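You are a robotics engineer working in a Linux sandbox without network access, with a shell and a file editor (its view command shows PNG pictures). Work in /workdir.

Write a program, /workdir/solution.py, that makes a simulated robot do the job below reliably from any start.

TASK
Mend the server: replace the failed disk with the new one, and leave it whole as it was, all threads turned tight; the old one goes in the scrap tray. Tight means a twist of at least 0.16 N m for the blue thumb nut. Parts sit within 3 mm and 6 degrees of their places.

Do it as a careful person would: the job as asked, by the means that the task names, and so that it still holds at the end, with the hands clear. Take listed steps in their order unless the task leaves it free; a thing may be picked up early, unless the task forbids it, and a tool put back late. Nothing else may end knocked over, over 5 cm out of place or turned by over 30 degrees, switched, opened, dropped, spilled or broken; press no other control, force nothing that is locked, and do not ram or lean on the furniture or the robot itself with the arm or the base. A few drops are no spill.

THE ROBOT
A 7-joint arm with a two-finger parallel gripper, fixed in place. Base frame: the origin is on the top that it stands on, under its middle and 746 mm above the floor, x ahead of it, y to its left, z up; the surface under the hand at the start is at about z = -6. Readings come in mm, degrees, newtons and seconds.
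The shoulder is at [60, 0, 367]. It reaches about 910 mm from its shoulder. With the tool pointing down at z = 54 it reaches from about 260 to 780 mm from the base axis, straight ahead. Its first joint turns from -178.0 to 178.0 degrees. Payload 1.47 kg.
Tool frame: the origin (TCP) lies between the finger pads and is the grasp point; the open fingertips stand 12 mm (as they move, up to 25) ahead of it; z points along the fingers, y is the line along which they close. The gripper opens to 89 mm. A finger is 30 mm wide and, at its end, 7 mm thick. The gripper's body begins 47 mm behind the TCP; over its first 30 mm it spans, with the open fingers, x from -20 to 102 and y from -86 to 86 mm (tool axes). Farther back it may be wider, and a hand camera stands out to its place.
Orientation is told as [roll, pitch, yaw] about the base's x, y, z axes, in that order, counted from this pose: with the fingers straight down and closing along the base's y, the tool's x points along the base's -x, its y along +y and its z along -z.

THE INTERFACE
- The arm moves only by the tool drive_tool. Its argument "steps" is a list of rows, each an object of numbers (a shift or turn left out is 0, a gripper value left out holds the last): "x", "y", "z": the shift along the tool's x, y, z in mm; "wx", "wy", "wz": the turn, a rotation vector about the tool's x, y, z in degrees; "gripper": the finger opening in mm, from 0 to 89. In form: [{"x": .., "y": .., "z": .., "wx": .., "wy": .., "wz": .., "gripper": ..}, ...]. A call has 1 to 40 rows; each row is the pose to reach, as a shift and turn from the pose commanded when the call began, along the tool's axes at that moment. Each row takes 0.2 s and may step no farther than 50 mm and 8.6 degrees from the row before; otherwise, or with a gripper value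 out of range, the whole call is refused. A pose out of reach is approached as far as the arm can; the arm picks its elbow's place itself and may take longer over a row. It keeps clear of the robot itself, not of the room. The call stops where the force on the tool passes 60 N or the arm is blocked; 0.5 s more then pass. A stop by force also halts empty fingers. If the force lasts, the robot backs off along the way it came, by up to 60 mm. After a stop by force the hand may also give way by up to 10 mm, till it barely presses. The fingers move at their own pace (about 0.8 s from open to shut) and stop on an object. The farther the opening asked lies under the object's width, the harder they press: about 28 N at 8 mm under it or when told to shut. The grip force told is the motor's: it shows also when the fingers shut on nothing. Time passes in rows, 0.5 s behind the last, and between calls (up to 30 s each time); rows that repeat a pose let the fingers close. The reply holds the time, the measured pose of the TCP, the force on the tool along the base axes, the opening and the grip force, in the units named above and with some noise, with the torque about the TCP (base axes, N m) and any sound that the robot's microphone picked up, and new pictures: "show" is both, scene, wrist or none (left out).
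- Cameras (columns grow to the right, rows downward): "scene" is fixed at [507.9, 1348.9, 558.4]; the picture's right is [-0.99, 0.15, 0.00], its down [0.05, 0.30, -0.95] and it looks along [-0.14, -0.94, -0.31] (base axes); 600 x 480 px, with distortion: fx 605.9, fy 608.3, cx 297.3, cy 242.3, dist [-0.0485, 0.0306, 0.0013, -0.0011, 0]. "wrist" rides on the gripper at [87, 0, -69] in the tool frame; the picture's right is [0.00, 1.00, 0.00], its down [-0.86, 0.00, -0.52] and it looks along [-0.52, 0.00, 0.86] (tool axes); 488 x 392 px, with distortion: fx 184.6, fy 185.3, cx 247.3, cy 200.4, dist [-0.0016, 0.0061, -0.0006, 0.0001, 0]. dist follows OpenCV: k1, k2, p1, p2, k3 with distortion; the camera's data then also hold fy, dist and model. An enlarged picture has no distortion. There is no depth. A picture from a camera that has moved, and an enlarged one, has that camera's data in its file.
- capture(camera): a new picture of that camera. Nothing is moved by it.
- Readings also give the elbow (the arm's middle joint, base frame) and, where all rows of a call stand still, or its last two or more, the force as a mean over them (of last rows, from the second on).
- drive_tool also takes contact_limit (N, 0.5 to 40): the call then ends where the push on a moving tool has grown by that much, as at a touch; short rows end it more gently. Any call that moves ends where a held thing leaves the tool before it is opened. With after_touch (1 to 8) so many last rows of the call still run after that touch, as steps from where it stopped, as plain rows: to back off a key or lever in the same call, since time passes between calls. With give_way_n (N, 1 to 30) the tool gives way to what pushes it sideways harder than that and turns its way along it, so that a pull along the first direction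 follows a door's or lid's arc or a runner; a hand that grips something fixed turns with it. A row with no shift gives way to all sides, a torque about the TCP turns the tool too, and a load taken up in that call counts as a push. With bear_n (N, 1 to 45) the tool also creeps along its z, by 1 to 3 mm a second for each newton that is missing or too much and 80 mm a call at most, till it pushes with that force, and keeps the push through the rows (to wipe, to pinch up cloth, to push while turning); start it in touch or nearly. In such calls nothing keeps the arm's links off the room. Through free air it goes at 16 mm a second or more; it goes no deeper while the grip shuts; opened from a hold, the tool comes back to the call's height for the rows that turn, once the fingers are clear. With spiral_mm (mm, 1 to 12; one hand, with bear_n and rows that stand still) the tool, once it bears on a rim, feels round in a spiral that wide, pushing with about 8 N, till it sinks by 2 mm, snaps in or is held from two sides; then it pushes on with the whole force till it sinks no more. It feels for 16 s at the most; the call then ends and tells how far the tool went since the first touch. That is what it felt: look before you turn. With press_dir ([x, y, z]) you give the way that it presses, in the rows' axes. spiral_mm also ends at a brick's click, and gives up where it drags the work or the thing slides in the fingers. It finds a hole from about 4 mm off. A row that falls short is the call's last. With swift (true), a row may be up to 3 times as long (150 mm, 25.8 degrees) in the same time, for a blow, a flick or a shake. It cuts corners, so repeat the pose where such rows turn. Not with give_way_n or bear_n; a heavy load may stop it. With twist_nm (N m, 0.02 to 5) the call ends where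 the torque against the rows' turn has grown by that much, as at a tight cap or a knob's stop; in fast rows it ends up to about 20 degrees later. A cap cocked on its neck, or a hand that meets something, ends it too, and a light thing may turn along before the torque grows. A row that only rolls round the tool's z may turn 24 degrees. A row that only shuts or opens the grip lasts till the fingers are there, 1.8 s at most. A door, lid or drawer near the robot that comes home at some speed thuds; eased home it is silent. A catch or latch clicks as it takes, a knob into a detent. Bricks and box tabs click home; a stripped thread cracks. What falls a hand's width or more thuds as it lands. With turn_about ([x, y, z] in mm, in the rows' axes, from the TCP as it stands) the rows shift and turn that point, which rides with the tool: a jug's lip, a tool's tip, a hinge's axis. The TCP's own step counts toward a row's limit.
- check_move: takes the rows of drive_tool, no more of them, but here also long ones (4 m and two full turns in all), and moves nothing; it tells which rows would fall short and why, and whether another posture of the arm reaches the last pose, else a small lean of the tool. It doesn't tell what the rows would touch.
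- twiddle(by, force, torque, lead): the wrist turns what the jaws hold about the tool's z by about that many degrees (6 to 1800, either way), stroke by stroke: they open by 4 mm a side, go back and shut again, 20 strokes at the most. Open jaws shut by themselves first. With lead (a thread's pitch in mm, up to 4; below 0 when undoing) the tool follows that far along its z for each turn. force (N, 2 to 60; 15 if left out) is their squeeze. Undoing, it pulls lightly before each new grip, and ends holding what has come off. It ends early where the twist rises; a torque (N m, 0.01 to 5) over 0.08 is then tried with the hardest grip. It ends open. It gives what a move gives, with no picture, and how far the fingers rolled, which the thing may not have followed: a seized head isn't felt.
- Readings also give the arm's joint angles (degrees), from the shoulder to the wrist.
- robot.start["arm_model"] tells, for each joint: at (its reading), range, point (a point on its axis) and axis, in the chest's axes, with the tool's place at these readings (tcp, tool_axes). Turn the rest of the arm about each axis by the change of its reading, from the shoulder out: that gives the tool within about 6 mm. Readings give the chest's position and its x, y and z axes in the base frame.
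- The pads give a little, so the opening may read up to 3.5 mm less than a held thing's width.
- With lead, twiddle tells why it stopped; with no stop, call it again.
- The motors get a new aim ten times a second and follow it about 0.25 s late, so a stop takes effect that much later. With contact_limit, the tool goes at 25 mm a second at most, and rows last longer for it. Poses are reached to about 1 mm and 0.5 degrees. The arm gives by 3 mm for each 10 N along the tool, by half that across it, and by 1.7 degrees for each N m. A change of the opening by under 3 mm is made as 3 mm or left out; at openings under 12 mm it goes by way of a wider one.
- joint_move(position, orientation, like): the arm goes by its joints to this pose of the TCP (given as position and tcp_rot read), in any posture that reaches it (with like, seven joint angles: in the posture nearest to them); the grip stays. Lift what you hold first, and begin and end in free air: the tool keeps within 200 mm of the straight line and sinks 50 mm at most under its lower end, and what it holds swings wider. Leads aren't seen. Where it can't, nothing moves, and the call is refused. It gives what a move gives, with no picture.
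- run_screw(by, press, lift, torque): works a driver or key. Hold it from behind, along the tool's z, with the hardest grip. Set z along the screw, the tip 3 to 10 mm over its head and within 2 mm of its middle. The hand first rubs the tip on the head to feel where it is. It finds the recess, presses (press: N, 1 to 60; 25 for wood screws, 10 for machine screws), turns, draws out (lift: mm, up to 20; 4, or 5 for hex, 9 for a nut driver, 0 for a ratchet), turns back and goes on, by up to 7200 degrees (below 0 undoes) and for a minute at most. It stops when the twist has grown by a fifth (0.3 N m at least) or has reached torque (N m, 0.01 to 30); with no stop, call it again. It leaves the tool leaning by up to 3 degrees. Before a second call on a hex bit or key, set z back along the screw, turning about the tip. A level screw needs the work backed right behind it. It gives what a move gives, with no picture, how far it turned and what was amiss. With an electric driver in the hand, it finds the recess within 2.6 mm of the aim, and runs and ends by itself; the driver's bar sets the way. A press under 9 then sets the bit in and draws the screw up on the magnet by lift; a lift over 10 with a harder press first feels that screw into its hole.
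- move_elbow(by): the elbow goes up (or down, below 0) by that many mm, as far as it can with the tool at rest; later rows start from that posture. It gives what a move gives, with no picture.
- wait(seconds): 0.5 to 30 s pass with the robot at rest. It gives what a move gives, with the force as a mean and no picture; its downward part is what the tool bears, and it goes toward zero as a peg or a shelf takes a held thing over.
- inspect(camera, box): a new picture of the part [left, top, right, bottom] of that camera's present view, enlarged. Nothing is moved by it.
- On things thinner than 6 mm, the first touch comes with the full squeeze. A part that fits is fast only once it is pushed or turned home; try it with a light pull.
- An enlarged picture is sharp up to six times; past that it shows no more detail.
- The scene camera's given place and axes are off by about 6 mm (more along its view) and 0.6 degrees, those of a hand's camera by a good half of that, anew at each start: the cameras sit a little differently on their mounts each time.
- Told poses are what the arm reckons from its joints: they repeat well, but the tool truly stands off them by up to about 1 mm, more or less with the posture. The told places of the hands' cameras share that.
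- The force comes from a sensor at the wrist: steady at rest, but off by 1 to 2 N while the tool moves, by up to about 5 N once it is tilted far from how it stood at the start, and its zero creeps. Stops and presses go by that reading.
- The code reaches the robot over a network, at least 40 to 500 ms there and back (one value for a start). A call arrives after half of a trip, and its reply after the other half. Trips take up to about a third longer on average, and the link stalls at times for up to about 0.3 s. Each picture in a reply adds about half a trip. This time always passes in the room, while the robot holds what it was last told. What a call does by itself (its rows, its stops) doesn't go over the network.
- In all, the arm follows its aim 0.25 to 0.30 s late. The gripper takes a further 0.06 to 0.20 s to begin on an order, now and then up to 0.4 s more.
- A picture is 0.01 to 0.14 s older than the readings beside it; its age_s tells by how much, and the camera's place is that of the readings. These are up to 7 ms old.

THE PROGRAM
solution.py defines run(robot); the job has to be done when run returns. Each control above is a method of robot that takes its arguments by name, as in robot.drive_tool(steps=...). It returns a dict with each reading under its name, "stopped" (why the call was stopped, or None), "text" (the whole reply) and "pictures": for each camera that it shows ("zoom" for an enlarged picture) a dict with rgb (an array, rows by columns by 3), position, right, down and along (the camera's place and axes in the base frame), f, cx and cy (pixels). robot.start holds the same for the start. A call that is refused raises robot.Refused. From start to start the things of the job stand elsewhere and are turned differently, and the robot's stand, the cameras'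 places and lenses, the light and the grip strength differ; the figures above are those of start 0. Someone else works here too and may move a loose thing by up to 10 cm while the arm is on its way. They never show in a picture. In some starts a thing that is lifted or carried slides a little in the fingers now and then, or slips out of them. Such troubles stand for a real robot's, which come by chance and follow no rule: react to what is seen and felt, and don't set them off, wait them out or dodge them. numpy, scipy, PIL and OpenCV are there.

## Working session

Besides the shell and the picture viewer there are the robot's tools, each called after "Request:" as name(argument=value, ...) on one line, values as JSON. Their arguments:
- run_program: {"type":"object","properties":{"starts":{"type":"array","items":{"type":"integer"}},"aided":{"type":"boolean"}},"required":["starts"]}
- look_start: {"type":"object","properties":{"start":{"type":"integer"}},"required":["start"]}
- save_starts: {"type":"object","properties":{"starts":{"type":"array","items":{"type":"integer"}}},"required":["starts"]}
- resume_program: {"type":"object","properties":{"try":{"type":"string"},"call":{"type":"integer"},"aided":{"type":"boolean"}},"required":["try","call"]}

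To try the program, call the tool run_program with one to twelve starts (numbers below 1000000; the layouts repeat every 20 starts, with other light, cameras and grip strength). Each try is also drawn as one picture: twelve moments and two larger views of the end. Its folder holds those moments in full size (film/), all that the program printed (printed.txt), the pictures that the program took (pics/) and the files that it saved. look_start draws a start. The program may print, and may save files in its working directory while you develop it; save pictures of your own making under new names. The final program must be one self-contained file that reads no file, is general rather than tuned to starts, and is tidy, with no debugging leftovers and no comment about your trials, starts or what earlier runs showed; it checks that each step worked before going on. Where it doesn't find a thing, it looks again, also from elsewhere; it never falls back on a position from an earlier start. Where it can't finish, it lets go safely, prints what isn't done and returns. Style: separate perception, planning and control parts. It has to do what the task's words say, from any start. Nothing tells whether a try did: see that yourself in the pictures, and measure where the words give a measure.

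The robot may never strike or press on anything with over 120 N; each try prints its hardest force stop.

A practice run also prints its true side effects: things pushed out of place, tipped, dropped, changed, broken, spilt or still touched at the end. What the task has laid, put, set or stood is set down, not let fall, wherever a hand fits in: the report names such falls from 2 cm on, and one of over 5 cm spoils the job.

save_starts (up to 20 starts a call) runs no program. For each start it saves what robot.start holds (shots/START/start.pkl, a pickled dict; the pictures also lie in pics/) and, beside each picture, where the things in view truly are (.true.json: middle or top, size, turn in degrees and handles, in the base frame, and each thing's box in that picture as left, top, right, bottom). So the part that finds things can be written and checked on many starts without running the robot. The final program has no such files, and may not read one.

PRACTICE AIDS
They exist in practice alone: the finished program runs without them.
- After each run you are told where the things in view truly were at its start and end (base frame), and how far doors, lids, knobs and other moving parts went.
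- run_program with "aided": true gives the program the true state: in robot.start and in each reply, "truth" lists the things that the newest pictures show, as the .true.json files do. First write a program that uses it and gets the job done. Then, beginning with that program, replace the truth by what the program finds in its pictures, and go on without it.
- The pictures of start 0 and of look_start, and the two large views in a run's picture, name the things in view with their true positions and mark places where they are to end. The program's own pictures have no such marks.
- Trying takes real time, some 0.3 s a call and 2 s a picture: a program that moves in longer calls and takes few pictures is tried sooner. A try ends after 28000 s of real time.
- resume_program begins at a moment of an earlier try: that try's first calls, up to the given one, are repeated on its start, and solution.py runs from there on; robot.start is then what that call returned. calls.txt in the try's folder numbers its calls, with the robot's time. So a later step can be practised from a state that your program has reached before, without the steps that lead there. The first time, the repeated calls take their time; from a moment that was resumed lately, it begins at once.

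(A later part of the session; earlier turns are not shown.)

```bash
cd /workdir; cat src/50_job*
```

```text
PITCH, THREAD_TURNS = 1.0, 6.0
SNUG, TIGHT = 0.18, 0.26                     # N m: where a nut has met the hood, and tight with a margin
SERVER_HEIGHT, HEADROOM = 165.0, 23.0


class Job:
    """The steps of the repair.  Each looks before it acts and checks what it did."""

    def __init__(self, robot):
        self.robot = robot
        self.arm = Arm(robot)
        self.cameras = Cameras(robot, self.arm)
        self.server = Thing('server', case_shape())
        self.mat = Thing('mat', mat_shape())
        self.tray = Thing('scrap tray', tray_shape())
        self.stand = Thing('stand of the new disk', stand_shape())
        self.nuts = [Thing(f'{which} thumb nut', nut_shape(), nut_grips(), pose(x, 0, NUT_SEAT), entry=12, pull=6)
                     for which, x in zip(('first', 'second'), STUDS)]
        self.hood = Thing('hood', hood_shape(), hood_grips(), pose(z=HOOD_SEAT), entry=14)
        self.fan = Thing('fan deck', fan_shape(), fan_grips(), pose(z=FAN_SEAT), entry=28)
        self.bar = Thing('clamp bar', bar_shape(), bar_grips(), pose(z=BAR_SEAT), entry=38)
        self.old = Thing('failed disk', failed_disk_shape(), disk_grips(), entry=70, pull=40)
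        self.new = Thing('new disk', disk_shape('deep green', (0, 1, 0)), disk_grips(), entry=70, pull=40)
        self.good = [Thing('good disk', disk_shape('grey'), seat=pose(x, 0, DISK_SEAT)) for x in SLOTS]
        self.covers, self.disks = [self.hood, self.fan, self.bar], [self.old, self.new]
        self.fixtures = []                   # (shape, pose) of whatever else stands on the bench
        self.no_parking = []                 # (shape, pose) of spaces to set nothing down in
        self.held, self.hold = None, None    # the part in the hand, and its pose in the tool's frame
        self.in_work = self.grip = self.origin = None        # the part last taken, how, and where from

    # ---- What is where ----

    def parts(self):
        return self.covers + self.disks + self.nuts + self.good

    def things(self):
        """All things whose place is known."""
        everything = [self.server, self.tray, self.stand] + self.parts()
        return [thing for thing in everything if thing.place is not None and not thing.lost]

    def level(self):
        """The height of the mat's top."""
        known = [thing.place[2, 3] for thing in (self.mat, self.server) if thing.place is not None]
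        return known[0] if known else 0.0

    def ground(self, point):
        """The height of the mat, or of the bench beside it, under a point."""
        beside = abs(carry(inverse(self.mat.place), point)) > self.mat.shape.bounds()[1]
        return self.level() - MAT_HEIGHT * beside[:2].any()

    def seat_of(self, part):
        return self.server.place @ part.seat

    def over_server(self, part):
        return part in self.parts() and (abs(carry(inverse(self.server.place), part.middle())[:2]) < (85, 55)).all()

    def is_seated(self, part):
        """Whether a part is in its seat, or a nut on its thread."""
        if part.seat is None:
            return False
        miss = inverse(self.seat_of(part)) @ part.place
        rise, turn = (PITCH * THREAD_TURNS, 0) if part in self.nuts else (0, wrap(heading(miss), 180))
        return np.hypot(*miss[:2, 3]) < 2.5 and -2.5 < miss[2, 3] < rise + 2.5 and max(lean(miss), abs(turn)) < 4

    def note(self, thing, place):
        """A thing is here; the server's mounted parts have gone along with it."""
        if not thing.shape.period and abs(lean(place) - 90) < 80:      # of a round thing, keep y level
            place = place @ pose(rz=bearing(place[2]))
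        thing.place, thing.lost = place, False
        for part in self.parts() if thing is self.server else ():
            if part.mounted:
                part.place = place @ part.seat

    def looks_of(self, thing):
        """The shape that a thing is known by, and where on it that sits: the closed server by its hood."""
        closed = thing is self.server and self.hood.mounted
        return (self.hood.shape, self.hood.seat) if closed else (thing.shape, np.eye(4))

    def view_of(self, shape, places, margin):
        """A picture of the space around a shape's edges, at these places."""
        if self.held:
            self.held.place = self.arm.tool @ self.hold
        points = np.vstack([carry(place, shape.edges[:, :3]) + (x, y, 0)
                            for place, x, y in product(places, (-margin, margin), (-margin, margin))])
        screens = [(thing.shape, thing.place) for thing in self.things()]
        if not shape.period:                 # keep a nut from being taken for its twin
            screens += [(nut.shape, nut.place @ np.diag([1.7, 1.7, 1.7, 1])) for nut in self.nuts if not nut.lost]
        return self.cameras.wrist(points, screens)

    def sight(self, thing, guesses=None, slack=None, radius=8, turn=6):
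        """Look for a thing near its place or near guesses, from where the hand is.  True if found."""
        shape, shift = self.looks_of(thing)
        guesses = [guess @ shift for guess in guesses or [thing.place]]
        slack = slack or (RESTING if lean(guesses[0]) < 1 else TUMBLED)
        fit = locate_among(self.view_of(shape, guesses, max(radius, 8)), shape, guesses, slack, radius, turn)
        if fit.support >= FOUND:
            self.note(thing, fit.pose @ inverse(shift))
        return fit.support >= FOUND

    def sight_mounted(self, part):
        """Look for a part in its seat, or for a nut along its stud."""
        seat = self.seat_of(part)
        if part in self.nuts:
            return self.sight(part, [seat @ pose(z=rise) for rise in (0, 2, 4, 6)], ON_STUD, radius=0)
        return self.sight(part, [seat])

    def look_down_on(self, thing):
        """Bring the hand over a thing."""
        self.goes_well(self.straighten)
        top = extent(*thing.shape.bounds(), thing.place)[1][2]
        point = within_reach(thing.middle(), self.mat.place, 285, 670)
        tool = tool_over(pose(*point[:2]), top + 85, heading(self.server.place))
        self.travel(self.overhead(tool), thing.grips[0].opening if thing.grips and not self.held else None)

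    def find(self, thing):
        """Go over a thing and measure its place; look further if it has been moved."""
        if thing.mounted:
            self.find(self.server)
            if thing is self.hood or self.sight_mounted(thing):
                return
        for _ in range(3):
            if not thing.lost:
                self.look_down_on(thing)
                if self.sight(thing):
                    return
            self.hunt(thing)
            if lean(thing.place) > 1:
                return
        raise Trouble(f'the {thing.name} cannot be made out')

    def haunts(self, thing):
        """Where a lost thing may be, likeliest first: points, and how far around them."""
        shape, shift = self.looks_of(thing)
        last, top = carry(thing.place @ shift, shape.middle()), carry(self.server.place, (0, 0, NUT_SEAT))
        if thing in self.parts() and np.hypot(*(last - top)[:2]) < 130 and last[2] > top[2] - 100:
            yield top, 60
        below = np.r_[last[:2], self.level() + shift[2, 3] + 20]
        yield below, 220
        for turn in range(0, 360, 90):
            yield below + carry(pose(rz=heading(self.server.place) + turn), (300, 0, 0)), 220

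    def look_round(self, thing, point, radius, last):
        """The best fit of a thing near a point, to pictures from three sides."""
        shape, shift = self.looks_of(thing)
        middle, views = shape.middle(), []
        for tool in stations(point, self.ceiling(DOWNWARD) + 10, self.mat.place):
            self.goes_well(self.travel, tool, None if self.held else 89)
            views.append(self.view_of(shape, [pose(*point, rz=turn) @ pose(*-middle) for turn in (0, 90)], radius + 20))
        places = scatter(shape, last, point, radius, self.level() + shift[2, 3], tumbles=thing in self.parts())
        return locate_anywhere(views, shape, last, places)

    def hunt(self, thing):
        """Search for a thing that is not where it was: in its seat, near by, and then all round."""
        shape, shift = self.looks_of(thing)
        thing.lost, thing.mounted = True, False
        if thing.seat is not None and self.over_server(thing):
            self.look_down_on(self.server)
            if self.sight_mounted(thing) and self.is_seated(thing):
                thing.mounted = True
                return
            thing.lost = True
        for point, radius in self.haunts(thing):
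            fit = self.look_round(thing, point, radius, thing.place @ shift)
            if fit.support >= LIKELY:
                fit = self.look_round(thing, carry(fit.pose, shape.middle()), 20, fit.pose)
                if fit.support >= CONFIRMED:
                    self.note(thing, (upright(fit.pose) if lean(fit.pose) < 2 else fit.pose) @ inverse(shift))
                    thing.mounted = self.is_seated(thing)
                    return self.straighten()
        raise Trouble(f'the {thing.name} is not to be seen')

    # ---- Getting to know the bench ----

    def vantage_points(self):
        """Where to look for the server: where the scene camera suggests, then all round."""
        for guess in spot_server(self.cameras.scene())[:2]:
            yield guess[:3, 3]
        for turn in (0, 25, -25):
            yield from_polar(400, polar(self.robot.start['position'])[1] + turn, 0)

    def find_server(self):
        """Find the closed server, and learn from its hood how the hand camera sits."""
        for point in self.vantage_points():
            self.travel(lookout(point, 340, polar(point)[1]), opening=89)
            for guess in spot_server(self.cameras.wrist())[:2]:
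                fit = locate_hood(self.view_of(self.hood.shape, [guess @ self.hood.seat], 25), guess)
                if fit.support >= FOUND:
                    return self.calibrate_on(fit.pose)
        raise Trouble('the server is not to be seen')

    def calibrate_on(self, hood):
        views, places = [], []
        away = azimuth(hood)
        for camera, tilt, height in ((away - 95, 20, 185), (away - 5, 0, 160), (away + 85, 0, 160),
                                     (outward(hood), 30, 230)):
            self.travel(tool_over(upright(hood), height, camera) @ pose(ry=tilt))
            views.append(self.view_of(self.hood.shape, [hood], 18))
            fit = locate_hood(views[-1], upright(hood) @ inverse(self.hood.seat))
            if fit.support < FOUND:
                raise Trouble('the hood was lost from sight')
            places.append(fit.pose)
        mount, hood, left = calibrate(views, self.hood.shape, places)
        if left > 0.3:
            raise Trouble('the views of the hood disagree')
        self.cameras.mount = mount
        top = carry(hood, (0, 0, NUT_SEAT - HOOD_SEAT))
        self.note(self.server, pose(*top, rz=outward(hood)) @ pose(z=-NUT_SEAT))

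    def survey(self):
        """Find the mat, the scrap tray and the new disk."""
        server = self.server.place
        for turn in (0, 60, -60):
            self.travel(lookout(carry(server, (-70, 0, 0)), 314, heading(server) + turn), opening=89)
            view = self.view_of(self.mat.shape, [server], 120)
            for thing, radius, turning in ((self.mat, 120, 6), (self.tray, 360, 40), (self.new, 300, 6)):
                if thing.place is None:
                    fit = locate(view, thing.shape, server, RESTING, radius, turning)
                    if fit.support >= 0.5:
                        thing.place = pose(*fit.pose[:2, 3], server[2, 3], rz=heading(fit.pose))
            if all(thing.place is not None for thing in (self.mat, self.tray, self.new)):
                mat = self.mat.place = self.mat.place @ pose(rz=180 * (inverse(self.mat.place)[1, 3] > 0))
                litter = [(x, y, 10, 10, 0, 100) for x, y, _ in APRON[clutter(view, carry(mat, APRON))]]
                self.fixtures = [backdrop(mat), (block_shape(*litter), mat)]
                self.stand.place = self.new.place
                return
        raise Trouble('the mat, the scrap tray or the new disk is not to be seen')

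    # ---- Handling ----

    def ceiling(self, tool):
        """The TCP's height at which the hand, turned like this, and its load pass over everything."""
        bodies = [(hand_shape(36), tool)] + ([(self.held.shape, tool @ self.hold)] if self.held else [])
        tops = [extent(*thing.shape.bounds(), thing.place)[1][2] for thing in self.things() if thing is not self.held]
        unseen = self.level() + SERVER_HEIGHT + DISK_HEIGHT * any(part.lost for part in self.parts())
        return max(tops + [unseen]) + HEADROOM + tool[2, 3] - undersides(bodies).min()

    def overhead(self, tool):
        """A tool pose, raised into free air."""
        return raised(tool, max(self.ceiling(tool) - tool[2, 3], 0))

    def travel(self, target, opening=None):
        """Go to a pose by way of free air, and feel the way down to it."""
        arm, here = self.arm, self.arm.aim
        height = max(map(self.ceiling, [here] + arm.route([target], 100)))
        if np.hypot(*(target - here)[:2, 3]) < 10 and np.linalg.norm(offset(here, target)[3:]) < 10:
            height = min(height, here[2, 3])
        elif here[2, 3] < height - 3:
            arm.move(drawn_in(raised(here, height - here[2, 3])), step=30)
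        descent = height - target[2, 3] if height > target[2, 3] + 3 else 0
        above = drawn_in(raised(target, descent))
        if abs(offset(arm.aim, above)).max() > 1 or abs((opening or arm.opening) - arm.opening) > 3:
            arm.move(above, step=30 if self.held else 45, opening=opening)
        if descent and arm.twisted(by=90):
            arm.move(drawn_in(raised(above, 70)))
            self.goes_well(arm.untwist, arm.aim)
            arm.move(above)
        if descent and arm.feel(target, 8):
            raise Trouble('something is in the way of the hand')

    def straighten(self):
        """Give the arm its natural posture again, in free air and with an empty hand."""
        arm = self.arm
        if arm.twisted(by=30) and not self.held:
            place = arm.aim if self.server.place is None else self.server.place
            height = max(self.ceiling(DOWNWARD) + 70, arm.aim[2, 3])
            tool = drawn_in(tool_over(pose(*place[:2, 3]), height, azimuth(place)))
            self.goes_well(arm.move, drawn_in(raised(arm.aim, height - arm.aim[2, 3])), tool)
            if arm.tool[2, 3] > height - 80:
                arm.untwist(tool)

    def obstacles(self, *without):
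        return [(thing.shape, thing.place) for thing in self.things() if thing not in without] + self.fixtures

    def gets_to(self, *tools):
        """Whether the arm can come down to some tool poses, and rise from them with a load."""
        near = tools[0] @ pose(z=-STAND_OFF)
        high = drawn_in(raised(self.overhead(tools[-1]), 70))
        return self.arm.reaches(drawn_in(self.overhead(near)), near, *tools, high)
< truncated lines 279-413 >
...ace)[2, 3]

    def let_go(self):
        """Open the fingers and draw them back, clear of the part."""
        arm, part, self.held = self.arm, self.held, None
        part.place = arm.tool @ self.hold
        arm.open(self.grip.opening)
        arm.feel(arm.aim @ pose(z=-STAND_OFF / 2), 8)
        arm.move(raised(arm.aim @ pose(z=-STAND_OFF / 2), 10))

    def free_spot(self, *spared):
        others = [(thing.shape.hull(), thing.place) for thing in self.things() if thing is not self.held]
        obstacles = [*others, *self.fixtures, *self.no_parking, *spared]
        return parking_place(self.held, self.grip, heading(self.server.place), self.mat.place, obstacles)

    def park(self, *spared):
        """Set the held part down on a free spot, as nearly upright as its grip allows."""
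        arm, part, spot = self.arm, self.held, self.free_spot(*spared)
        self.travel(self.overhead(self.tool_for(spot)))
        blocked = arm.feel(self.tool_for(raised(spot, 45)), 8)
        if not blocked:
            self.check_hold()
        if blocked or arm.feel(self.tool_for(raised(spot, 5)), 5):
            self.no_parking.append((part.shape.hull(), spot))
            raise Trouble(f'something is in the way of the {part.name}')
        if not arm.feel(self.tool_for(raised(spot, -10)), 4, step=1.5):
            raise Trouble(f'the {part.name} did not meet the mat')
        self.let_go()
        part.place = spot
        if not self.sight(part):
            self.find(part)

    def put_away(self):
        """Set the held part down by touch alone: a disk where it came from, else on a free spot."""
        tool = self.tool_for(self.origin if self.held in self.disks else self.free_spot())
        self.travel(self.overhead(tool))
        self.arm.feel(raised(tool, -10), 4, step=3)
        self.let_go()

    def lower_into(self, seat, rest=0.0):
        """Lower the held part onto its studs or into its slot, till it rests this far over its seat."""
        part, arm = self.held, self.arm
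        seat = seat @ pose(rz=-heading(self.grip.tool))
        clear = self.level() + STUD_TOP + 15 - seat[2, 3]
        self.travel(self.tool_for(seat @ pose(z=clear)))
        self.check_hold()
        arm.move(self.tool_for(seat @ pose(z=clear - 8)))
        for x, y in ((0, 0), (0, 0), (2, 0), (-2, 0), (0, 2), (0, -2)):
            if arm.feel(self.tool_for(seat @ pose(x, y, part.entry + 4)), 6):
                raise Trouble(f'the {part.name} met something over its seat')
            arm.trim()
            if self.sink(seat @ pose(x, y), max(part.entry - 5, rest + 2), step=1.2) \
                    and self.sink(seat, rest + 6, step=3) and self.sink(seat, rest + 1.5, step=1.5, beyond=6):
                if self.height_over(seat) < rest - 3:
                    raise Trouble(f'the {part.name} did not meet its seat')
                return
            arm.feel(arm.aim @ pose(z=self.height_over(seat) - part.entry - 8), 8)
            self.check_hold()
        raise Trouble(f'the {part.name} does not go down to its seat')

    def sink(self, seat, height, step, beyond=0.0):
        """Lower the held part to a height over a seat, and wiggle it past what catches it.  True
        if it got there.  It may go on beyond that height until it touches."""
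        for _ in range(3):
            target = self.tool_for(seat @ pose(z=height - beyond))
            if self.height_over(seat) < height or not self.arm.feel(target, 5, step):
                return True
            if self.height_over(seat) >= height:
                self.arm.wiggle(1.5, 4)
        return self.height_over(seat) < height

    def check_seated(self, part):
        """See that a part sits in its place."""
        if part is not self.hood:
            self.find(self.server)
        part.mounted = self.sight_mounted(part) and self.is_seated(part)
        if not part.mounted:
            raise Trouble(f'the {part.name} does not sit in its place')

    def take_off(self, part):
        if self.held or part.lost or self.over_server(part):
            self.pick_up(part)
            self.park()

    def put_back(self, part):
        if not part.mounted:
            self.find(self.server)
            self.pick_up(part)
            self.lower_into(self.seat_of(part))
            self.let_go()
        self.check_seated(part)

    # ---- The thumb nuts ----

    def roll_back(self, nut, grip, angle):
        """Let go of a nut, roll back above the hood's handle, and come down to a new grip."""
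        arm = self.arm
        rise = max(0.0, 38 - offset(self.seat_of(nut), arm.aim)[2])
        rows = [{'gripper': self.grip.opening}, {'z': -rise}] + arm.roll_rows(angle, 24, depth=-rise)
        x, y, z = offset(arm.aim, grip)[:3].tolist()
        arm.send(rows + [{'x': x, 'y': y, 'z': -rise, 'wz': angle}, {'x': x, 'y': y, 'z': z, 'wz': angle}])
        arm.aim = grip
        arm.trim(0.7)

    def turns_undone(self, nut):
        return offset(self.seat_of(nut), nut.place)[2] / PITCH

    def undo(self, nut):
        """Take a nut off its stud and set it aside."""
        if nut.mounted:
            self.run_up(nut)
            self.grasp(nut)
        self.take_off(nut)

    def run_up(self, nut):
        """Turn a nut, stroke by stroke, until it follows a light pull."""
        arm = self.arm
        first, last = stroke_ends(self.seat_of(nut), self.server.place)
        stroke = (last - first) / 360
        self.reach_for(nut, first)
        turns = self.turns_undone(nut)
        seat = nut.place @ pose(z=-PITCH * turns)
        while turns < 2 * THREAD_TURNS:
            arm.send([{'gripper': self.grip.width - 12}] + arm.roll_rows(first - last, 24, -PITCH * stroke))
            arm.check_width(self.grip.width)
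            turns += stroke
            nut.place = seat @ pose(z=PITCH * min(turns, THREAD_TURNS), rz=last - first)
            if turns > THREAD_TURNS + 0.2 and not arm.feel(arm.aim @ pose(z=-4), 3.5, step=0.5):
                nut.place = nut.place @ pose(z=4)
                return
            self.roll_back(nut, tool_over(nut.place, self.grip.tool[2, 3], first), last - first)
        raise Trouble(f'the {nut.name} does not come off')

    def find_stud(self, nut):
        """The nut's seat, measured on its stud."""
        self.find(self.server)
        shape, seat = stud_shape(), self.seat_of(nut)
        foot = seat @ pose(z=-NUT_SEAT)
        self.travel(tool_over(seat, 70, outward(seat)) @ pose(-25))
        view = self.view_of(shape, [foot], 12)
        view.screens = []
        fit = locate(view, shape, foot, (2, 2, 0.05, 0.01, 0.01, 0.01), 3)
        if fit.support < 0.55:
            raise Trouble(f'the stud of the {nut.name} cannot be made out')
        return fit.pose @ pose(z=NUT_SEAT, rz=outward(seat) - heading(fit.pose))

    def screw_on(self, nut):
        if not nut.mounted:
            seat = self.find_stud(nut)
            self.pick_up(nut)
            self.lower_into(seat, rest=PITCH * THREAD_TURNS)
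            self.let_go()
            self.check_seated(nut)
        tight = self.run_down(nut)
        self.arm.open(self.grip.opening)
        self.check_seated(nut)
        if self.turns_undone(nut) > 2:
            self.undo(nut)
            raise Trouble(f'the {nut.name} did not go down its thread')
        if not tight:
            raise Trouble(f'the {nut.name} does not get tight')

    def run_down(self, nut):
        """Turn a nut down, stroke by stroke.  True once it is tight."""
        arm = self.arm
        first, last = stroke_ends(self.seat_of(nut), self.server.place)
        self.reach_for(nut, last)
        turns = self.turns_undone(nut)
        seat = nut.place @ pose(z=-PITCH * turns)
        snug = turns < 1
        while turns > -THREAD_TURNS / 2:
            if not snug:
                arm.shut(self.grip.width)
                snug = arm.send(arm.roll_rows(last - first, 12, PITCH * (last - first) / 360), twist_nm=SNUG)
            elif self.tighten(nut):
                return True
            else:
                snug = False
            turned = wrap(last - heading(arm.aim) - 120) + 120
            turns -= turned / 360
            self.roll_back(nut, tool_over(seat, self.grip.tool[2, 3] + PITCH * max(turns, 0), last), -turned)
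        return False

    def tighten(self, nut):
        """Turn a snug nut on in small steps.  True once enough twist has been measured twice."""
        arm = self.arm
        idle = []
        for _ in range(3):
            arm.note(self.robot.wait(seconds=0.5))
            idle.append(arm.twist())
        arm.shut(self.grip.width)
        enough = 0
        for _ in range(12):
            arm.send([{'wz': 3 if enough else 6}])
            enough += arm.twist() - np.mean(idle) >= TIGHT
            if enough == 2:
                return True
        return False

    # ---- The disks ----

    def find_failed_disk(self):
        self.find(self.server)
        slots = failed_slots(self.view_of(self.server.shape, [self.server.place], 5), self.server.place)
        if len(slots) != 1:
            raise Trouble(f'{len(slots)} disks are marked as failed')
        self.old.seat = self.new.seat = self.good.pop(SLOTS.index(slots[0])).seat
        self.old.mounted = True
        self.note(self.server, self.server.place)

    def is_scrapped(self):
        """Look whether the failed disk lies in the tray."""
        self.find(self.tray)
        return not (self.held or self.old.mounted) and self.sight(
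            self.old, lying_disk(self.tray.place @ pose(z=3.5, rz=90)), LOOSE, 20, 20)

    def scrap(self):
        """Pull the failed disk and lay it flat in the tray."""
        arm = self.arm
        if self.is_scrapped():
            return
        if self.old.mounted:                 # the new disk will have to face the same way
            self.reach_for(self.old)
            self.new.grips = disk_grips(plain=[round(heading(self.grip.tool)) % 360])
            self.grasp(self.old)
        self.pick_up(self.old)
        for last_tilt, side in product((8, 20, 30), (-1, 1) if np.hypot(*self.tray.place[:2, 3]) > 500 else (1, -1)):
            path = tipping_path(self.tray.place, self.hold, side, last_tilt)
            if arm.reaches(raised(path[0], 190), path[0], path[len(path) // 2], path[-1]):
                break
        else:
            raise Trouble('the scrap tray is out of reach')
        self.travel(raised(path[0], 120))
        self.check_hold()
        if not self.sight(self.tray):
            raise Trouble('the scrap tray has been moved')
        path = tipping_path(self.tray.place, self.hold, side, last_tilt)
        arm.move(raised(path[0], 60), step=20)
        if arm.feel(raised(path[0], 6), 5) or not arm.feel(raised(path[0], -10), 2.5, step=1.5):
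            raise Trouble("the failed disk did not meet the tray's floor")
        if arm.follow(path[3:], contact_limit=18):
            raise Trouble('the failed disk does not lie back')
        self.held = self.in_work = None
        arm.open(76)
        arm.feel(raised(arm.aim, 40), 6)
        self.old.place = lying_disk(self.tray.place @ pose(z=3.5, rz=90))[0]
        if not self.is_scrapped():
            print('The failed disk was laid in the tray, but cannot be made out there.')

    def fit_new_disk(self):
        arm = self.arm
        self.find(self.server)
        self.pick_up(self.new)
        arm.sounds.clear()
        seat = self.seat_of(self.new)
        self.lower_into(seat, rest=1.4)
        idle = arm.push()
        for _ in range(14):
            if arm.sounds or arm.push() - idle > 44:
                break
            arm.send([{'z': 1.5}])
        arm.move(arm.tool)
        if not arm.sounds and self.height_over(seat) > 1:
            raise Trouble('the new disk does not snap home')
        self.let_go()
        self.check_seated(self.new)

    # ---- The whole job ----

    def recover(self):
        """After a trouble, get the hand into free air and the part in work to where it is safe."""
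        arm, part = self.arm, self.in_work
        arm.note(self.robot.wait(seconds=1))
        if self.held and not arm.holds(self.grip.width):
            self.held, place = None, arm.tool @ self.hold
            part.place, part.lost = self.origin, False
            if self.over_server(part) or np.hypot(*(place - self.origin)[:2, 3]) > 10:
                part.place, part.lost = place, True
        if not self.held:
            arm.open(min(arm.opening + 8, 89))
            self.goes_well(arm.feel, arm.aim @ pose(z=-30), 10)
        elif not self.goes_well(self.lift) and self.held:
            self.put_away()
        if part and not part.mounted:
            self.retrieve(part)

    def retrieve(self, part):
        """Take up a part that has got away, and set it down upright; a disk stays in the hand."""
        if not self.held:
            self.find(part)
            part.mounted = self.is_seated(part)
        if not (part.mounted and part in self.nuts):
            self.pick_up(part)
            if part not in self.disks:
                self.park()

    def attempt(self, step, *arguments):
        """Do a step, and try again after a trouble.  True once it is done."""
        self.in_work = None
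        for _ in range(5):
            self.goes_well(self.straighten)
            if self.goes_well(step, *arguments):
                return True
            any(self.goes_well(self.recover) for _ in range(2))
        return False

    def goes_well(self, step, *arguments):
        try:
            step(*arguments)
        except (Trouble, self.robot.Refused) as trouble:
            print(f'Trouble: {trouble}.')
            return False
        return True

    def withdraw(self):
        """Set down what is still in the hand, and lift the hand clear."""
        if self.held:
            self.put_away()
        self.arm.move(drawn_in(raised(self.overhead(self.arm.aim), 50)))

    def steps(self):
        return ([('find the server', self.find_server), ('look over the bench', self.survey)]
                + [(f'undo the {nut.name}', self.undo, nut) for nut in self.nuts]
                + [(f'take off the {part.name}', self.take_off, part) for part in self.covers]
                + [('find the failed disk', self.find_failed_disk), ('scrap the failed disk', self.scrap),
                   ('fit the new disk', self.fit_new_disk)]
                + [(f'put back the {part.name}', self.put_back, part) for part in self.covers[::-1]]
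                + [(f'tighten the {nut.name}', self.screw_on, nut) for nut in self.nuts[::-1]]
                + [(f'check that the {self.nuts[1].name} is still tight', self.screw_on, self.nuts[1])])


def run(robot):
    job = Job(robot)
    steps = job.steps()
    while steps and job.attempt(*steps[0][1:]):
        steps.pop(0)
    job.goes_well(job.withdraw)
    print('Not done: ' + '; '.join(step[0] for step in steps) + '.' if steps else 'The server is mended.')
```

```bash
cd /workdir; sed -n 275,416p src/50_job.py
```

```text
        """Whether the arm can come down to some tool poses, and rise from them with a load."""
        near = tools[0] @ pose(z=-STAND_OFF)
        high = drawn_in(raised(self.overhead(tools[-1]), 70))
        return self.arm.reaches(drawn_in(self.overhead(near)), near, *tools, high)

    def choose_grip(self, part, without=()):
        """The best grip that there is room for on a part, or would be without some others; those
        that have failed come last."""
        middle, obstacles = part.middle(), [] if part.mounted else self.obstacles(part, *without)
        grips = grip_choices(part, part.place, self.ground(middle), polar(middle)[1], obstacles)
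        for grip in sorted(grips, key=lambda grip: part.failures(grip) + (leeway(part.place @ grip.tool)[0] < 0)):
            if (grip.plain or not part.mounted) and self.gets_to(part.place @ grip.tool):
                return grip
        return None

    def choose_push(self, part, without=()):
        """The same for a way to push a part that lies on the bench."""
        ways = pushes(part, self.ground(part.middle()), self.mat.place, self.obstacles(part, *without))
        for tool, shift in () if self.over_server(part) else ways:
            if self.gets_to(tool, pose(*shift) @ tool):
                return tool, shift
        return None

    def make_room(self, part):
        """Move aside the fewest loose parts that keep the hand from a part, or else push it clear."""
        loose = [other for other in self.nuts + self.covers
                 if other is not part and not other.mounted and self.choose_grip(other)]
        around = block_shape((0, 0, 380, 260, 0, 200)), pose(*part.middle()[:2], rz=heading(self.mat.place))
        for choose, count in product((self.choose_grip, self.choose_push), range(len(loose) + 1)):
            for others in combinations(loose, count):
                way = choose(part, others)
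                if way:
                    for other in others:
                        self.pick_up(other)
                        self.park(around)
                    return None if others else self.push_along(part, *way)
        raise Trouble(f'there is no way to grip the {part.name}')

    def push_along(self, part, tool, shift):
        """Push a part over the bench with the shut fingers."""
        arm = self.arm
        part.pushed_toward.append(round(bearing(shift)))
        self.travel(tool @ pose(z=-STAND_OFF), opening=1)
        if arm.feel(tool, 4, step=3):
            raise Trouble(f'the fingers met something beside the {part.name}')
        arm.feel(pose(*shift) @ tool, 7)
        part.place = pose(*(arm.tool - tool)[:2, 3] - 10 * unit(shift)[:2]) @ part.place
        arm.move(pose(*-4 * unit(shift)) @ arm.aim)
        arm.feel(arm.aim @ pose(z=-STAND_OFF), 10)

    def stays(self, part, within):
        """Look again whether a part is still where it was just seen, and keep the grip aimed at it."""
        middle, tool = part.middle(), part.place @ self.grip.tool
        if not self.sight(part):
            return False
        self.grip = min(part.grips, key=lambda grip: abs(offset(tool, part.place @ grip.tool)).sum())
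        return np.linalg.norm(part.middle() - middle) < within

    def reach_for(self, part, camera=None):
        """Put the open fingers round a part, after a last look from close by.  A nut can be
        gripped with the camera toward a given heading."""
        arm = self.arm
        for _ in range(6):
            self.find(part)
            if camera is None:
                grip = self.choose_grip(part)
            else:
                part.place = part.place @ pose(rz=camera - heading(part.place))
                grip = next(grip for grip in part.grips if grip.plain)
            if not grip:
                self.make_room(part)
                continue
            self.grip = grip
            self.travel(part.place @ self.grip.tool @ pose(z=-STAND_OFF), self.grip.opening)
            if not self.stays(part, 6):
                continue
            if not arm.feel(part.place @ self.grip.tool @ pose(z=-STAND_OFF / 2), 6):
                arm.trim()
                if not self.stays(part, 2):
                    continue
                tool = part.place @ self.grip.tool
                if not arm.feel(tool, 5, step=3) or offset(arm.tool, tool)[2] < (2 if part.mounted else 5):
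                    return
            part.failed_grips.append(self.grip)
            raise Trouble(f'the fingers met something on their way to the {part.name}')
        raise Trouble(f'the {part.name} does not stay in its place')

    def grasp(self, part):
        """Shut the fingers on a part and lift it."""
        self.arm.shut(self.grip.width)
        self.held, self.hold = part, inverse(self.arm.tool) @ part.place
        self.in_work, self.origin = part, part.place
        self.lift()
        part.failed_grips, part.pushed_toward = [], []

    def lift(self):
        """Draw the held part straight up, out of whatever guides it."""
        part, arm = self.held, self.arm
        part.place = arm.tool @ self.hold
        clear = self.level() + (STUD_TOP + 12 if self.over_server(part) else 40)
        rise = max(clear - undersides([(part.shape, part.place)]).min(), 20)
        start, mounted, part.mounted = arm.aim, part.mounted, False
        if arm.feel(raised(start, 10), part.pull, step=2.5) or arm.feel(raised(start, rise), 10):
            arm.move(start, step=5)
            self.let_go()
            part.mounted = mounted
            part.failed_grips.append(self.grip)
            raise Trouble(f'the {part.name} is stuck')
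        self.check_hold()

    def check_hold(self):
        """See that the part is still in the hand, and how it sits there now."""
        part = self.held
        self.arm.check_width(self.grip.width)
        view = self.view_of(part.shape, [self.arm.tool @ self.hold], 9)
        tool = self.cameras.tool_of(view)
        fit = locate_held(view, part.shape, tool @ self.hold, tool)
        if fit.support < 0.55:
            raise Trouble(f'the {part.name} cannot be made out in the hand')
        part.place, self.hold = fit.pose, inverse(tool) @ fit.pose

    def pick_up(self, part):
        """Take a part in a plain grip.  One that allows none is first set down in a better way."""
        for _ in range(5):
            if self.held is not part:
                self.reach_for(part)
                self.grasp(part)
            if self.grip.plain:
                return
            self.park()
        raise Trouble(f'the {part.name} cannot be turned upright')

    def tool_for(self, place):
        """The tool's pose that brings the held part to a place."""
        return place @ inverse(self.hold)

    def height_over(self, place):
        """How far the held part is over a place."""
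        return (self.arm.tool @ self.hold - place)[2, 3]

    def let_go(self):
        """Open the fingers and draw them back, clear of the part."""
```

```bash
cd /workdir; cat src/40_control.py; cat dev/f.sh dev/lg.sh
```

```text
# ======================================================================================
# Control: the arm, the cameras and the job
# ======================================================================================

class Arm:
    """Moves of the tool, each checked against the readings."""

    def __init__(self, robot):
        self.robot = robot
        self.sounds = []
        self.note(robot.start)
        self.aim = self.tool                 # the commanded pose, which rows are counted from

    def note(self, reply):
        self.reply = reply
        self.tool = pose(*reply['position'])
        self.tool[:3, :3] = Rotation.from_euler('xyz', reply['tcp_rot'], degrees=True).as_matrix() * (-1, 1, -1)
        self.opening = reply['grip_width']
        if reply.get('heard'):
            self.sounds.append(str(reply['heard']))

    def push(self):
        """The force against the fingers' direction."""
        return -np.dot(self.reply['force'], self.tool[:3, 2])

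    def twist(self):
        """The torque against tightening."""
        return -np.dot(self.reply['torque'], self.tool[:3, 2])

    def rows(self, path):
        return [dict(zip(('x', 'y', 'z', 'wx', 'wy', 'wz'), offset(self.aim, tool).tolist())) for tool in path]

    def send(self, rows, **limits):
        """Run rows.  True if they ended at the touch or twist that was asked for."""
        self.note(self.robot.drive_tool(steps=rows, **limits))
        self.aim = self.aim @ pose(*(rows[-1].get(key, 0) for key in ('x', 'y', 'z', 'wx', 'wy', 'wz')))
        stopped, miss = self.reply['stopped'], abs(offset(self.aim, self.tool))
        if stopped:
            self.aim = self.tool
            if 'asked' not in stopped.split(';')[0]:
                raise Trouble(stopped.split(';')[0])
        elif miss[:3].max() > 5 + 0.5 * np.linalg.norm(self.reply['force']) or miss[3:].max() > 5:
            self.aim = self.tool
            raise Trouble('the arm fell short of its aim')
        return bool(stopped)

    def follow(self, path, opening=None, **limits):
        """Go through poses, a row for each."""
        while path:
            turned = np.cumsum([np.linalg.norm(offset(a, b)[3:]) for a, b in zip([self.aim] + path, path[:40])])
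            count = max(1, int((turned < 172).sum()))
            rows = self.rows(path[:count])
            if opening is not None:
                rows[0]['gripper'] = opening
            if self.send(rows, **limits):
                return True
            path = path[count:]
        return False

    def route(self, stops, step, sweeping=True):
        """Poses by way of these stops, along which the wrist never turns through its limit."""
        path, start, wrist = [], self.aim, -self.reply['joint angles'][6]
        wrist += wrap(heading(start) - azimuth(start) - wrist)
        for end in stops:
            swing = wrap(azimuth(end) - azimuth(start))
            spin = wrap(heading(end) - heading(start))
            if abs(spin) > 5:
                spin = wrap(wrist + spin - swing) - wrist + swing
            path += glide(start, end, spin, step, sweeping)
            start, wrist = end, wrist + spin - swing
        return path

    def move(self, *stops, step=40, opening=None):
        self.follow(self.route(stops, step), opening)

    def feel(self, target, limit, step=5):
        """Go straight toward a pose.  True if a touch of this many newtons ended the move."""
        return self.follow(self.route([target], step, sweeping=False), contact_limit=limit)

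    def trim(self, within=0.5):
        """Take out what the tool still misses of its aim."""
        target = self.aim
        for _ in range(3):
            miss = offset(self.tool, target)
            if np.hypot(*miss[:2]) < within and abs(miss[2]) < 2 * within and abs(miss[3:]).max() < within:
                break
            self.follow([self.aim @ pose(*0.7 * miss)])
            self.aim = target

    def wiggle(self, radius, force):
        """Bear down and circle a little, which helps a part over a lip."""
        shares = np.linspace(0, 1, 21)[1:]
        circle = radius * np.sin(np.pi * shares) * np.exp(6j * np.pi * shares)
        rows = [{'x': point.real, 'y': point.imag, 'wz': 0.5 * np.sin(10 * np.pi * share)}
                for point, share in zip(circle, shares)]
        self.note(self.robot.drive_tool(steps=rows, bear_n=force))
        self.aim = self.tool

    def twisted(self, by):
        """Whether the elbow or the forearm has rolled this far to one side, or the elbow is overstretched."""
        joints = self.reply['joint angles']
        return max(abs(joints[2]), abs(joints[4])) > by or joints[3] < 25

    def untwist(self, tool):
        """Go to a pose by the joints, with the elbow over the line from the shoulder to the hand."""
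        away = azimuth(tool)
        angles = Rotation.from_matrix(tool[:3, :3] * (-1, 1, -1)).as_euler('xyz', degrees=True)
        like = np.array([away, 0, 0, 110, 0, 70 - lean(tool @ DOWNWARD), wrap(away - heading(tool))])
        self.note(self.robot.joint_move(position=tool[:3, 3].tolist(), orientation=angles.tolist(), like=like.tolist()))
        self.aim = self.tool

    def reaches(self, *stops):
        return 'every row is in reach' in self.robot.check_move(steps=self.rows(self.route(stops, 200)))['text']

    def open(self, opening):
        self.send([{'gripper': opening}])

    def shut(self, width):
        """Grip something of this width."""
        self.send([{'gripper': width - 12 if width >= 24 else 0}])
        self.check_width(width)

    def holds(self, width):
        return abs(self.opening - width + 0.5) <= 3.5

    def check_width(self, width):
        if not self.holds(width):
            raise Trouble(f'the fingers are {self.opening:.0f} mm apart, not {width:.0f}')

    @staticmethod
    def roll_rows(angle, step, sink=0.0, depth=0.0):
        """Rows that roll the tool about its z (clockwise from above) while it sinks from a depth."""
        count = int(np.ceil(abs(angle) / step))
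        return [{'wz': angle * k / count, 'z': depth + sink * k / count} for k in range(1, count + 1)]


class Cameras:
    """Undistorted pictures, enlarged to what matters."""

    def __init__(self, robot, arm):
        self.robot, self.arm = robot, arm
        self.wide = View(robot.start['pictures']['wrist'])
        self.on_tool = inverse(arm.tool) @ self.wide.told
        self.mount = np.eye(4)

    def enlarge(self, camera, box):
        return self.robot.inspect(camera=camera, box=[int(edge) for edge in box])['pictures']['zoom']

    def scene(self):
        height, width = self.robot.start['pictures']['scene']['rgb'].shape[:2]
        return View(self.enlarge('scene', (0, 0, width - 1, height - 1)))

    def wrist(self, points=None, screens=()):
        """The hand camera's view of these points, or its whole view."""
        size = np.array(self.wide.rgb.shape[1::-1]) - 1.0
        low, high = 0 * size, size
        if points is not None:
            self.wide.camera = self.arm.tool @ self.on_tool @ self.mount
            pixels = self.wide.project(points).clip(0, size)
            low, high = pixels.min(0), pixels.max(0)
        span = size * max(((high - low) / size).max(), 1 / 6)
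        corner = ((low + high - span) / 2).clip(0, size - span)
        view = View(self.enlarge('wrist', np.r_[corner, corner + span]), self.mount, screens)
        view.screens.append((hand_shape(self.arm.opening, whole=False), self.tool_of(view)))
        return view

    def tool_of(self, view):
        return view.told @ inverse(self.on_tool)


#!/bin/bash
# f.sh RUN LINES : compact moves with joints
sed -n "$2p" /workdir/runs/$1/log.txt | grep -v " > \|check every" | uniq -f3 | sed 's/{[^}]*}//g; s/F \[.*\] Tz [^ ]*//; s/\.[0-9]*//g; s/ d \[.*//; s/  */ /g' | cut -c1-130; echo
#!/bin/bash
# lg.sh run_start from to [all]: condensed log
f=/workdir/runs/$1/log.txt
if [ -n "$4" ]; then sed -n "$2,$3p" $f; else awk -v a=$2 -v b=$3 'NR>=a&&NR<=b{print NR, $0}' $f | grep -E "locate|GRIP|SPOT|STOP|WIGGLE|!!|short|thud" | awk '/!!/{if(p)next;p=1;print;next}{p=0;print}'; fi | sed -E "s/ +/ /g; s/\[ /[/g; s/locate_//; s/ d \[.*\]//; s/([0-9])\.[0-9]?( |\]|,)/\1\2/g; s/'//g; s/contact_limit/cl/; s/ Tz \S+//" | cut -c1-190
```

```bash
cd /workdir; dev/lg.sh 034_start44 230 470 | cut -c1-170 | tail -70
```

```text
234 353 among v036 server sup 0.92 at [-0 0 -0 0 0] 0.3s
235 353 among v037 clamp bar sup 0.95 at [0 -0 122 0 0 ] 0.3s
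237 353 GRIP clamp bar w24 plain at [0 0 26] z [0 -0 -1] x [1 0 0] [0 -0 122 0 0 ]
240 357 among v038 clamp bar sup 0.96 at [0 -0 122 0 0] 0.4s
242 359 among v039 clamp bar sup 1.00 at [0 -0 122 0 0] 0.4s
250 366 held v040 clamp bar sup 1.00 at [0 -0 173 0 0] 0.0s
252 366 SPOT clamp bar [157 110 0 0 0]
257 377 held v041 clamp bar sup 1.00 at [158 110 46 0 0] 0.0s
259 381 send 11 {z: 15.0} {cl: 4} -> [157 110 25 0 179] F [0, 0, 0] g 24 j -52 61 21 79 -27 45 37 STOP 7: touch 
264 386 among v042 clamp bar sup 0.92 at [158 110 -0 0 0] 0.3s
269 390 among v043 server sup 0.88 at [0 -0 -0 0 0 ] 0.3s
274 392 among v045 scrap tray sup 1.00 at [254 -10 -0 0 0] 0.3s
279 395 among v046 server sup 0.88 at [0 0 -0 0 0 ] 0.2s
280 395 among v047 failed disk sup 0.89 at [11 0 13 -0 0] 0.5s
282 395 GRIP failed disk w70 plain at [0 0 107] z [0 -0 -1] x [1 0 0] [11 0 13 -0 0]
285 399 among v048 failed disk sup 0.98 at [10 0 13 -0 0] 0.6s
290 404 among v049 failed disk sup 0.96 at [10 0 13 -0 0] 0.2s
298 416 held v050 failed disk sup 0.89 at [10 0 172 -0 0] 0.0s
305 425 held v051 failed disk sup 0.91 at [255 43 125 89 28 ] 0.1s
306 425 among v052 scrap tray sup 0.98 at [253 -10 -0 0 0] 0.2s
309 432 send 11 {x: -7, z: 14.1} {cl: 2.5} -> [254 -7 98 89 152] F [0, 0, 0] g 70 j -76 71 39 59 -10 57 -87 STOP 8: touch 
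317 448 among v053 scrap tray sup 1.00 at [254 -10 -0 -0 0] 0.3s
318 448 among v054 failed disk sup 0.92 at [254 36 4 -90 90] 1.0s
322 451 among v055 server sup 0.91 at [-0 0 -0 -0 0 ] 0.2s
327 453 among v056 new disk sup 0.88 at [149 -20 -0 -0 0] 0.3s
329 453 GRIP new disk w70 plain at [0 0 107] z [0 -0 -1] x [1 0 0] [149 -20 -0 -0 0]
331 457 among v057 new disk sup 0.90 at [149 -20 -0 0 0] 0.2s
333 459 among v058 new disk sup 0.89 at [148 -20 -1 0 0] 0.2s
341 467 held v059 new disk sup 0.82 at [149 -20 40 0 0] 2.4s
347 474 held v060 new disk sup 0.89 at [11 -1 175 0 0] 0.0s
353 488 send 8 {z: 10.5} {cl: 5} -> [11 0 121 0 179] F [0, 0, 0] g 70 j -55 20 13 129 -9 32 23 STOP 8: touch 
377 507 among v061 server sup 0.90 at [0 -0 -0 0 0 ] 0.3s
378 507 among v062 new disk sup 0.84 at [11 0 14 -0 0] 0.6s
381 507 among v063 server sup 0.90 at [0 -0 0 -0 0] 0.2s
386 510 among v064 clamp bar sup 0.96 at [157 111 -0 0 0] 0.2s
388 510 GRIP clamp bar w24 plain at [0 0 26] z [0 -0 -1] x [1 0 0] [157 111 -0 0 0]
390 517 among v065 clamp bar sup 0.92 at [157 110 -0 0 0] 0.3s
393 520 among v066 clamp bar sup 0.94 at [158 110 -0 0 0] 0.2s
401 527 held v067 clamp bar sup 0.99 at [157 110 39 0 0] 0.0s
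407 533 held v068 clamp bar sup 1.00 at [-0 0 172 -0 0] 1.6s
413 544 send 8 {z: 10.5} {cl: 5} -> [0 -0 151 0 179] F [0, 0, 0] g 24 j -54 14 13 132 -6 34 21 STOP 7: touch 
414 549 send 1 {WIGGLE: 1.0} -> [0 0 151 0 179] F [-0, 0, 4] g 24 j -54 14 12 131 -6 35 21 
416 550 send 5 {x: -0, y: 0, z: 6, wy: -0, wz: 0.4} {cl: 5} -> [0 0 151 -0 179] F [0, 0, 0] g 24 j -54 14 12 131 -5 34 21 STOP 5: touch 
417 555 send 1 {WIGGLE: 1.0} -> [0 -0 151 -0 179] F [0, 0, 4] g 24 j -54 14 12 131 -5 35 21 
419 556 send 5 {x: -0, z: 6.1} {cl: 5} -> [0 -0 151 -0 180 ] F [0, 0, 0] g 24 j -54 14 12 131 -5 35 21 STOP 4: touch 
420 561 send 1 {WIGGLE: 1.0} -> [1 -0 151 -0 179] F [0, 0, 4] g 24 j -54 14 12 131 -5 35 20 
424 563 held v069 clamp bar sup 1.00 at [0 0 166 -0 0] 0.0s
431 573 send 8 {z: 10.5} {cl: 5} -> [0 0 151 0 179] F [0, 0, 0] g 24 j -52 14 11 131 -5 35 20 STOP 7: touch 
432 578 send 1 {WIGGLE: 1.0} -> [0 0 151 0 179] F [0, 0, 4] g 24 j -52 14 10 131 -5 34 20 
434 579 send 5 {x: -0, y: 0, z: 6, wy: -0, wz: 0.4} {cl: 5} -> [0 0 151 -0 179] F [0, 0, 0] g 24 j -52 14 10 132 -4 34 20 STOP 4: touch 
435 584 send 1 {WIGGLE: 1.0} -> [0 0 151 -0 180 ] F [0, 0, 4] g 24 j -52 14 10 131 -4 35 20 
437 586 send 5 {y: 0, z: 6.3} {cl: 5} -> [0 0 151 -0 179] F [0, 0, 0] g 24 j -52 14 10 132 -4 34 20 STOP 5: touch 
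438 590 send 1 {WIGGLE: 1.0} -> [-0 0 151 0 179] F [0, 0, 3] g 24 j -52 14 10 131 -4 35 20 
442 593 held v070 clamp bar sup 1.00 at [-1 -0 166 0 0] 0.0s
446 597 send 8 {z: 9.0} {cl: 5} -> [1 0 186 -0 179] F [-0, 0, -0] g 24 j -51 10 10 130 -2 41 19 STOP 8: touch 
447 602 send 1 {WIGGLE: 1.0} -> [1 -0 174 -0 179] F [0, 0, -0] g 24 j -51 11 9 130 -3 38 19 
450 606 send 8 {z: 10.5} {cl: 5} -> [0 0 151 -0 179] F [0, 0, 0] g 24 j -50 14 9 131 -4 35 20 STOP 7: touch 
451 611 send 1 {WIGGLE: 1.0} -> [0 0 151 -0 179] F [0, 0, 2] g 24 j -50 14 8 131 -4 34 20 
460 616 among v071 server sup 0.90 at [0 -0 0 -0 0] 0.2s
461 616 among v072 clamp bar sup 0.98 at [-0 0 121 0 0] 0.2s
464 616 among v073 server sup 0.88 at [-0 0 -0 0 0 ] 0.2s
469 619 among v074 fan deck sup 0.93 at [0 -192 -5 -0 0] 0.3s
```

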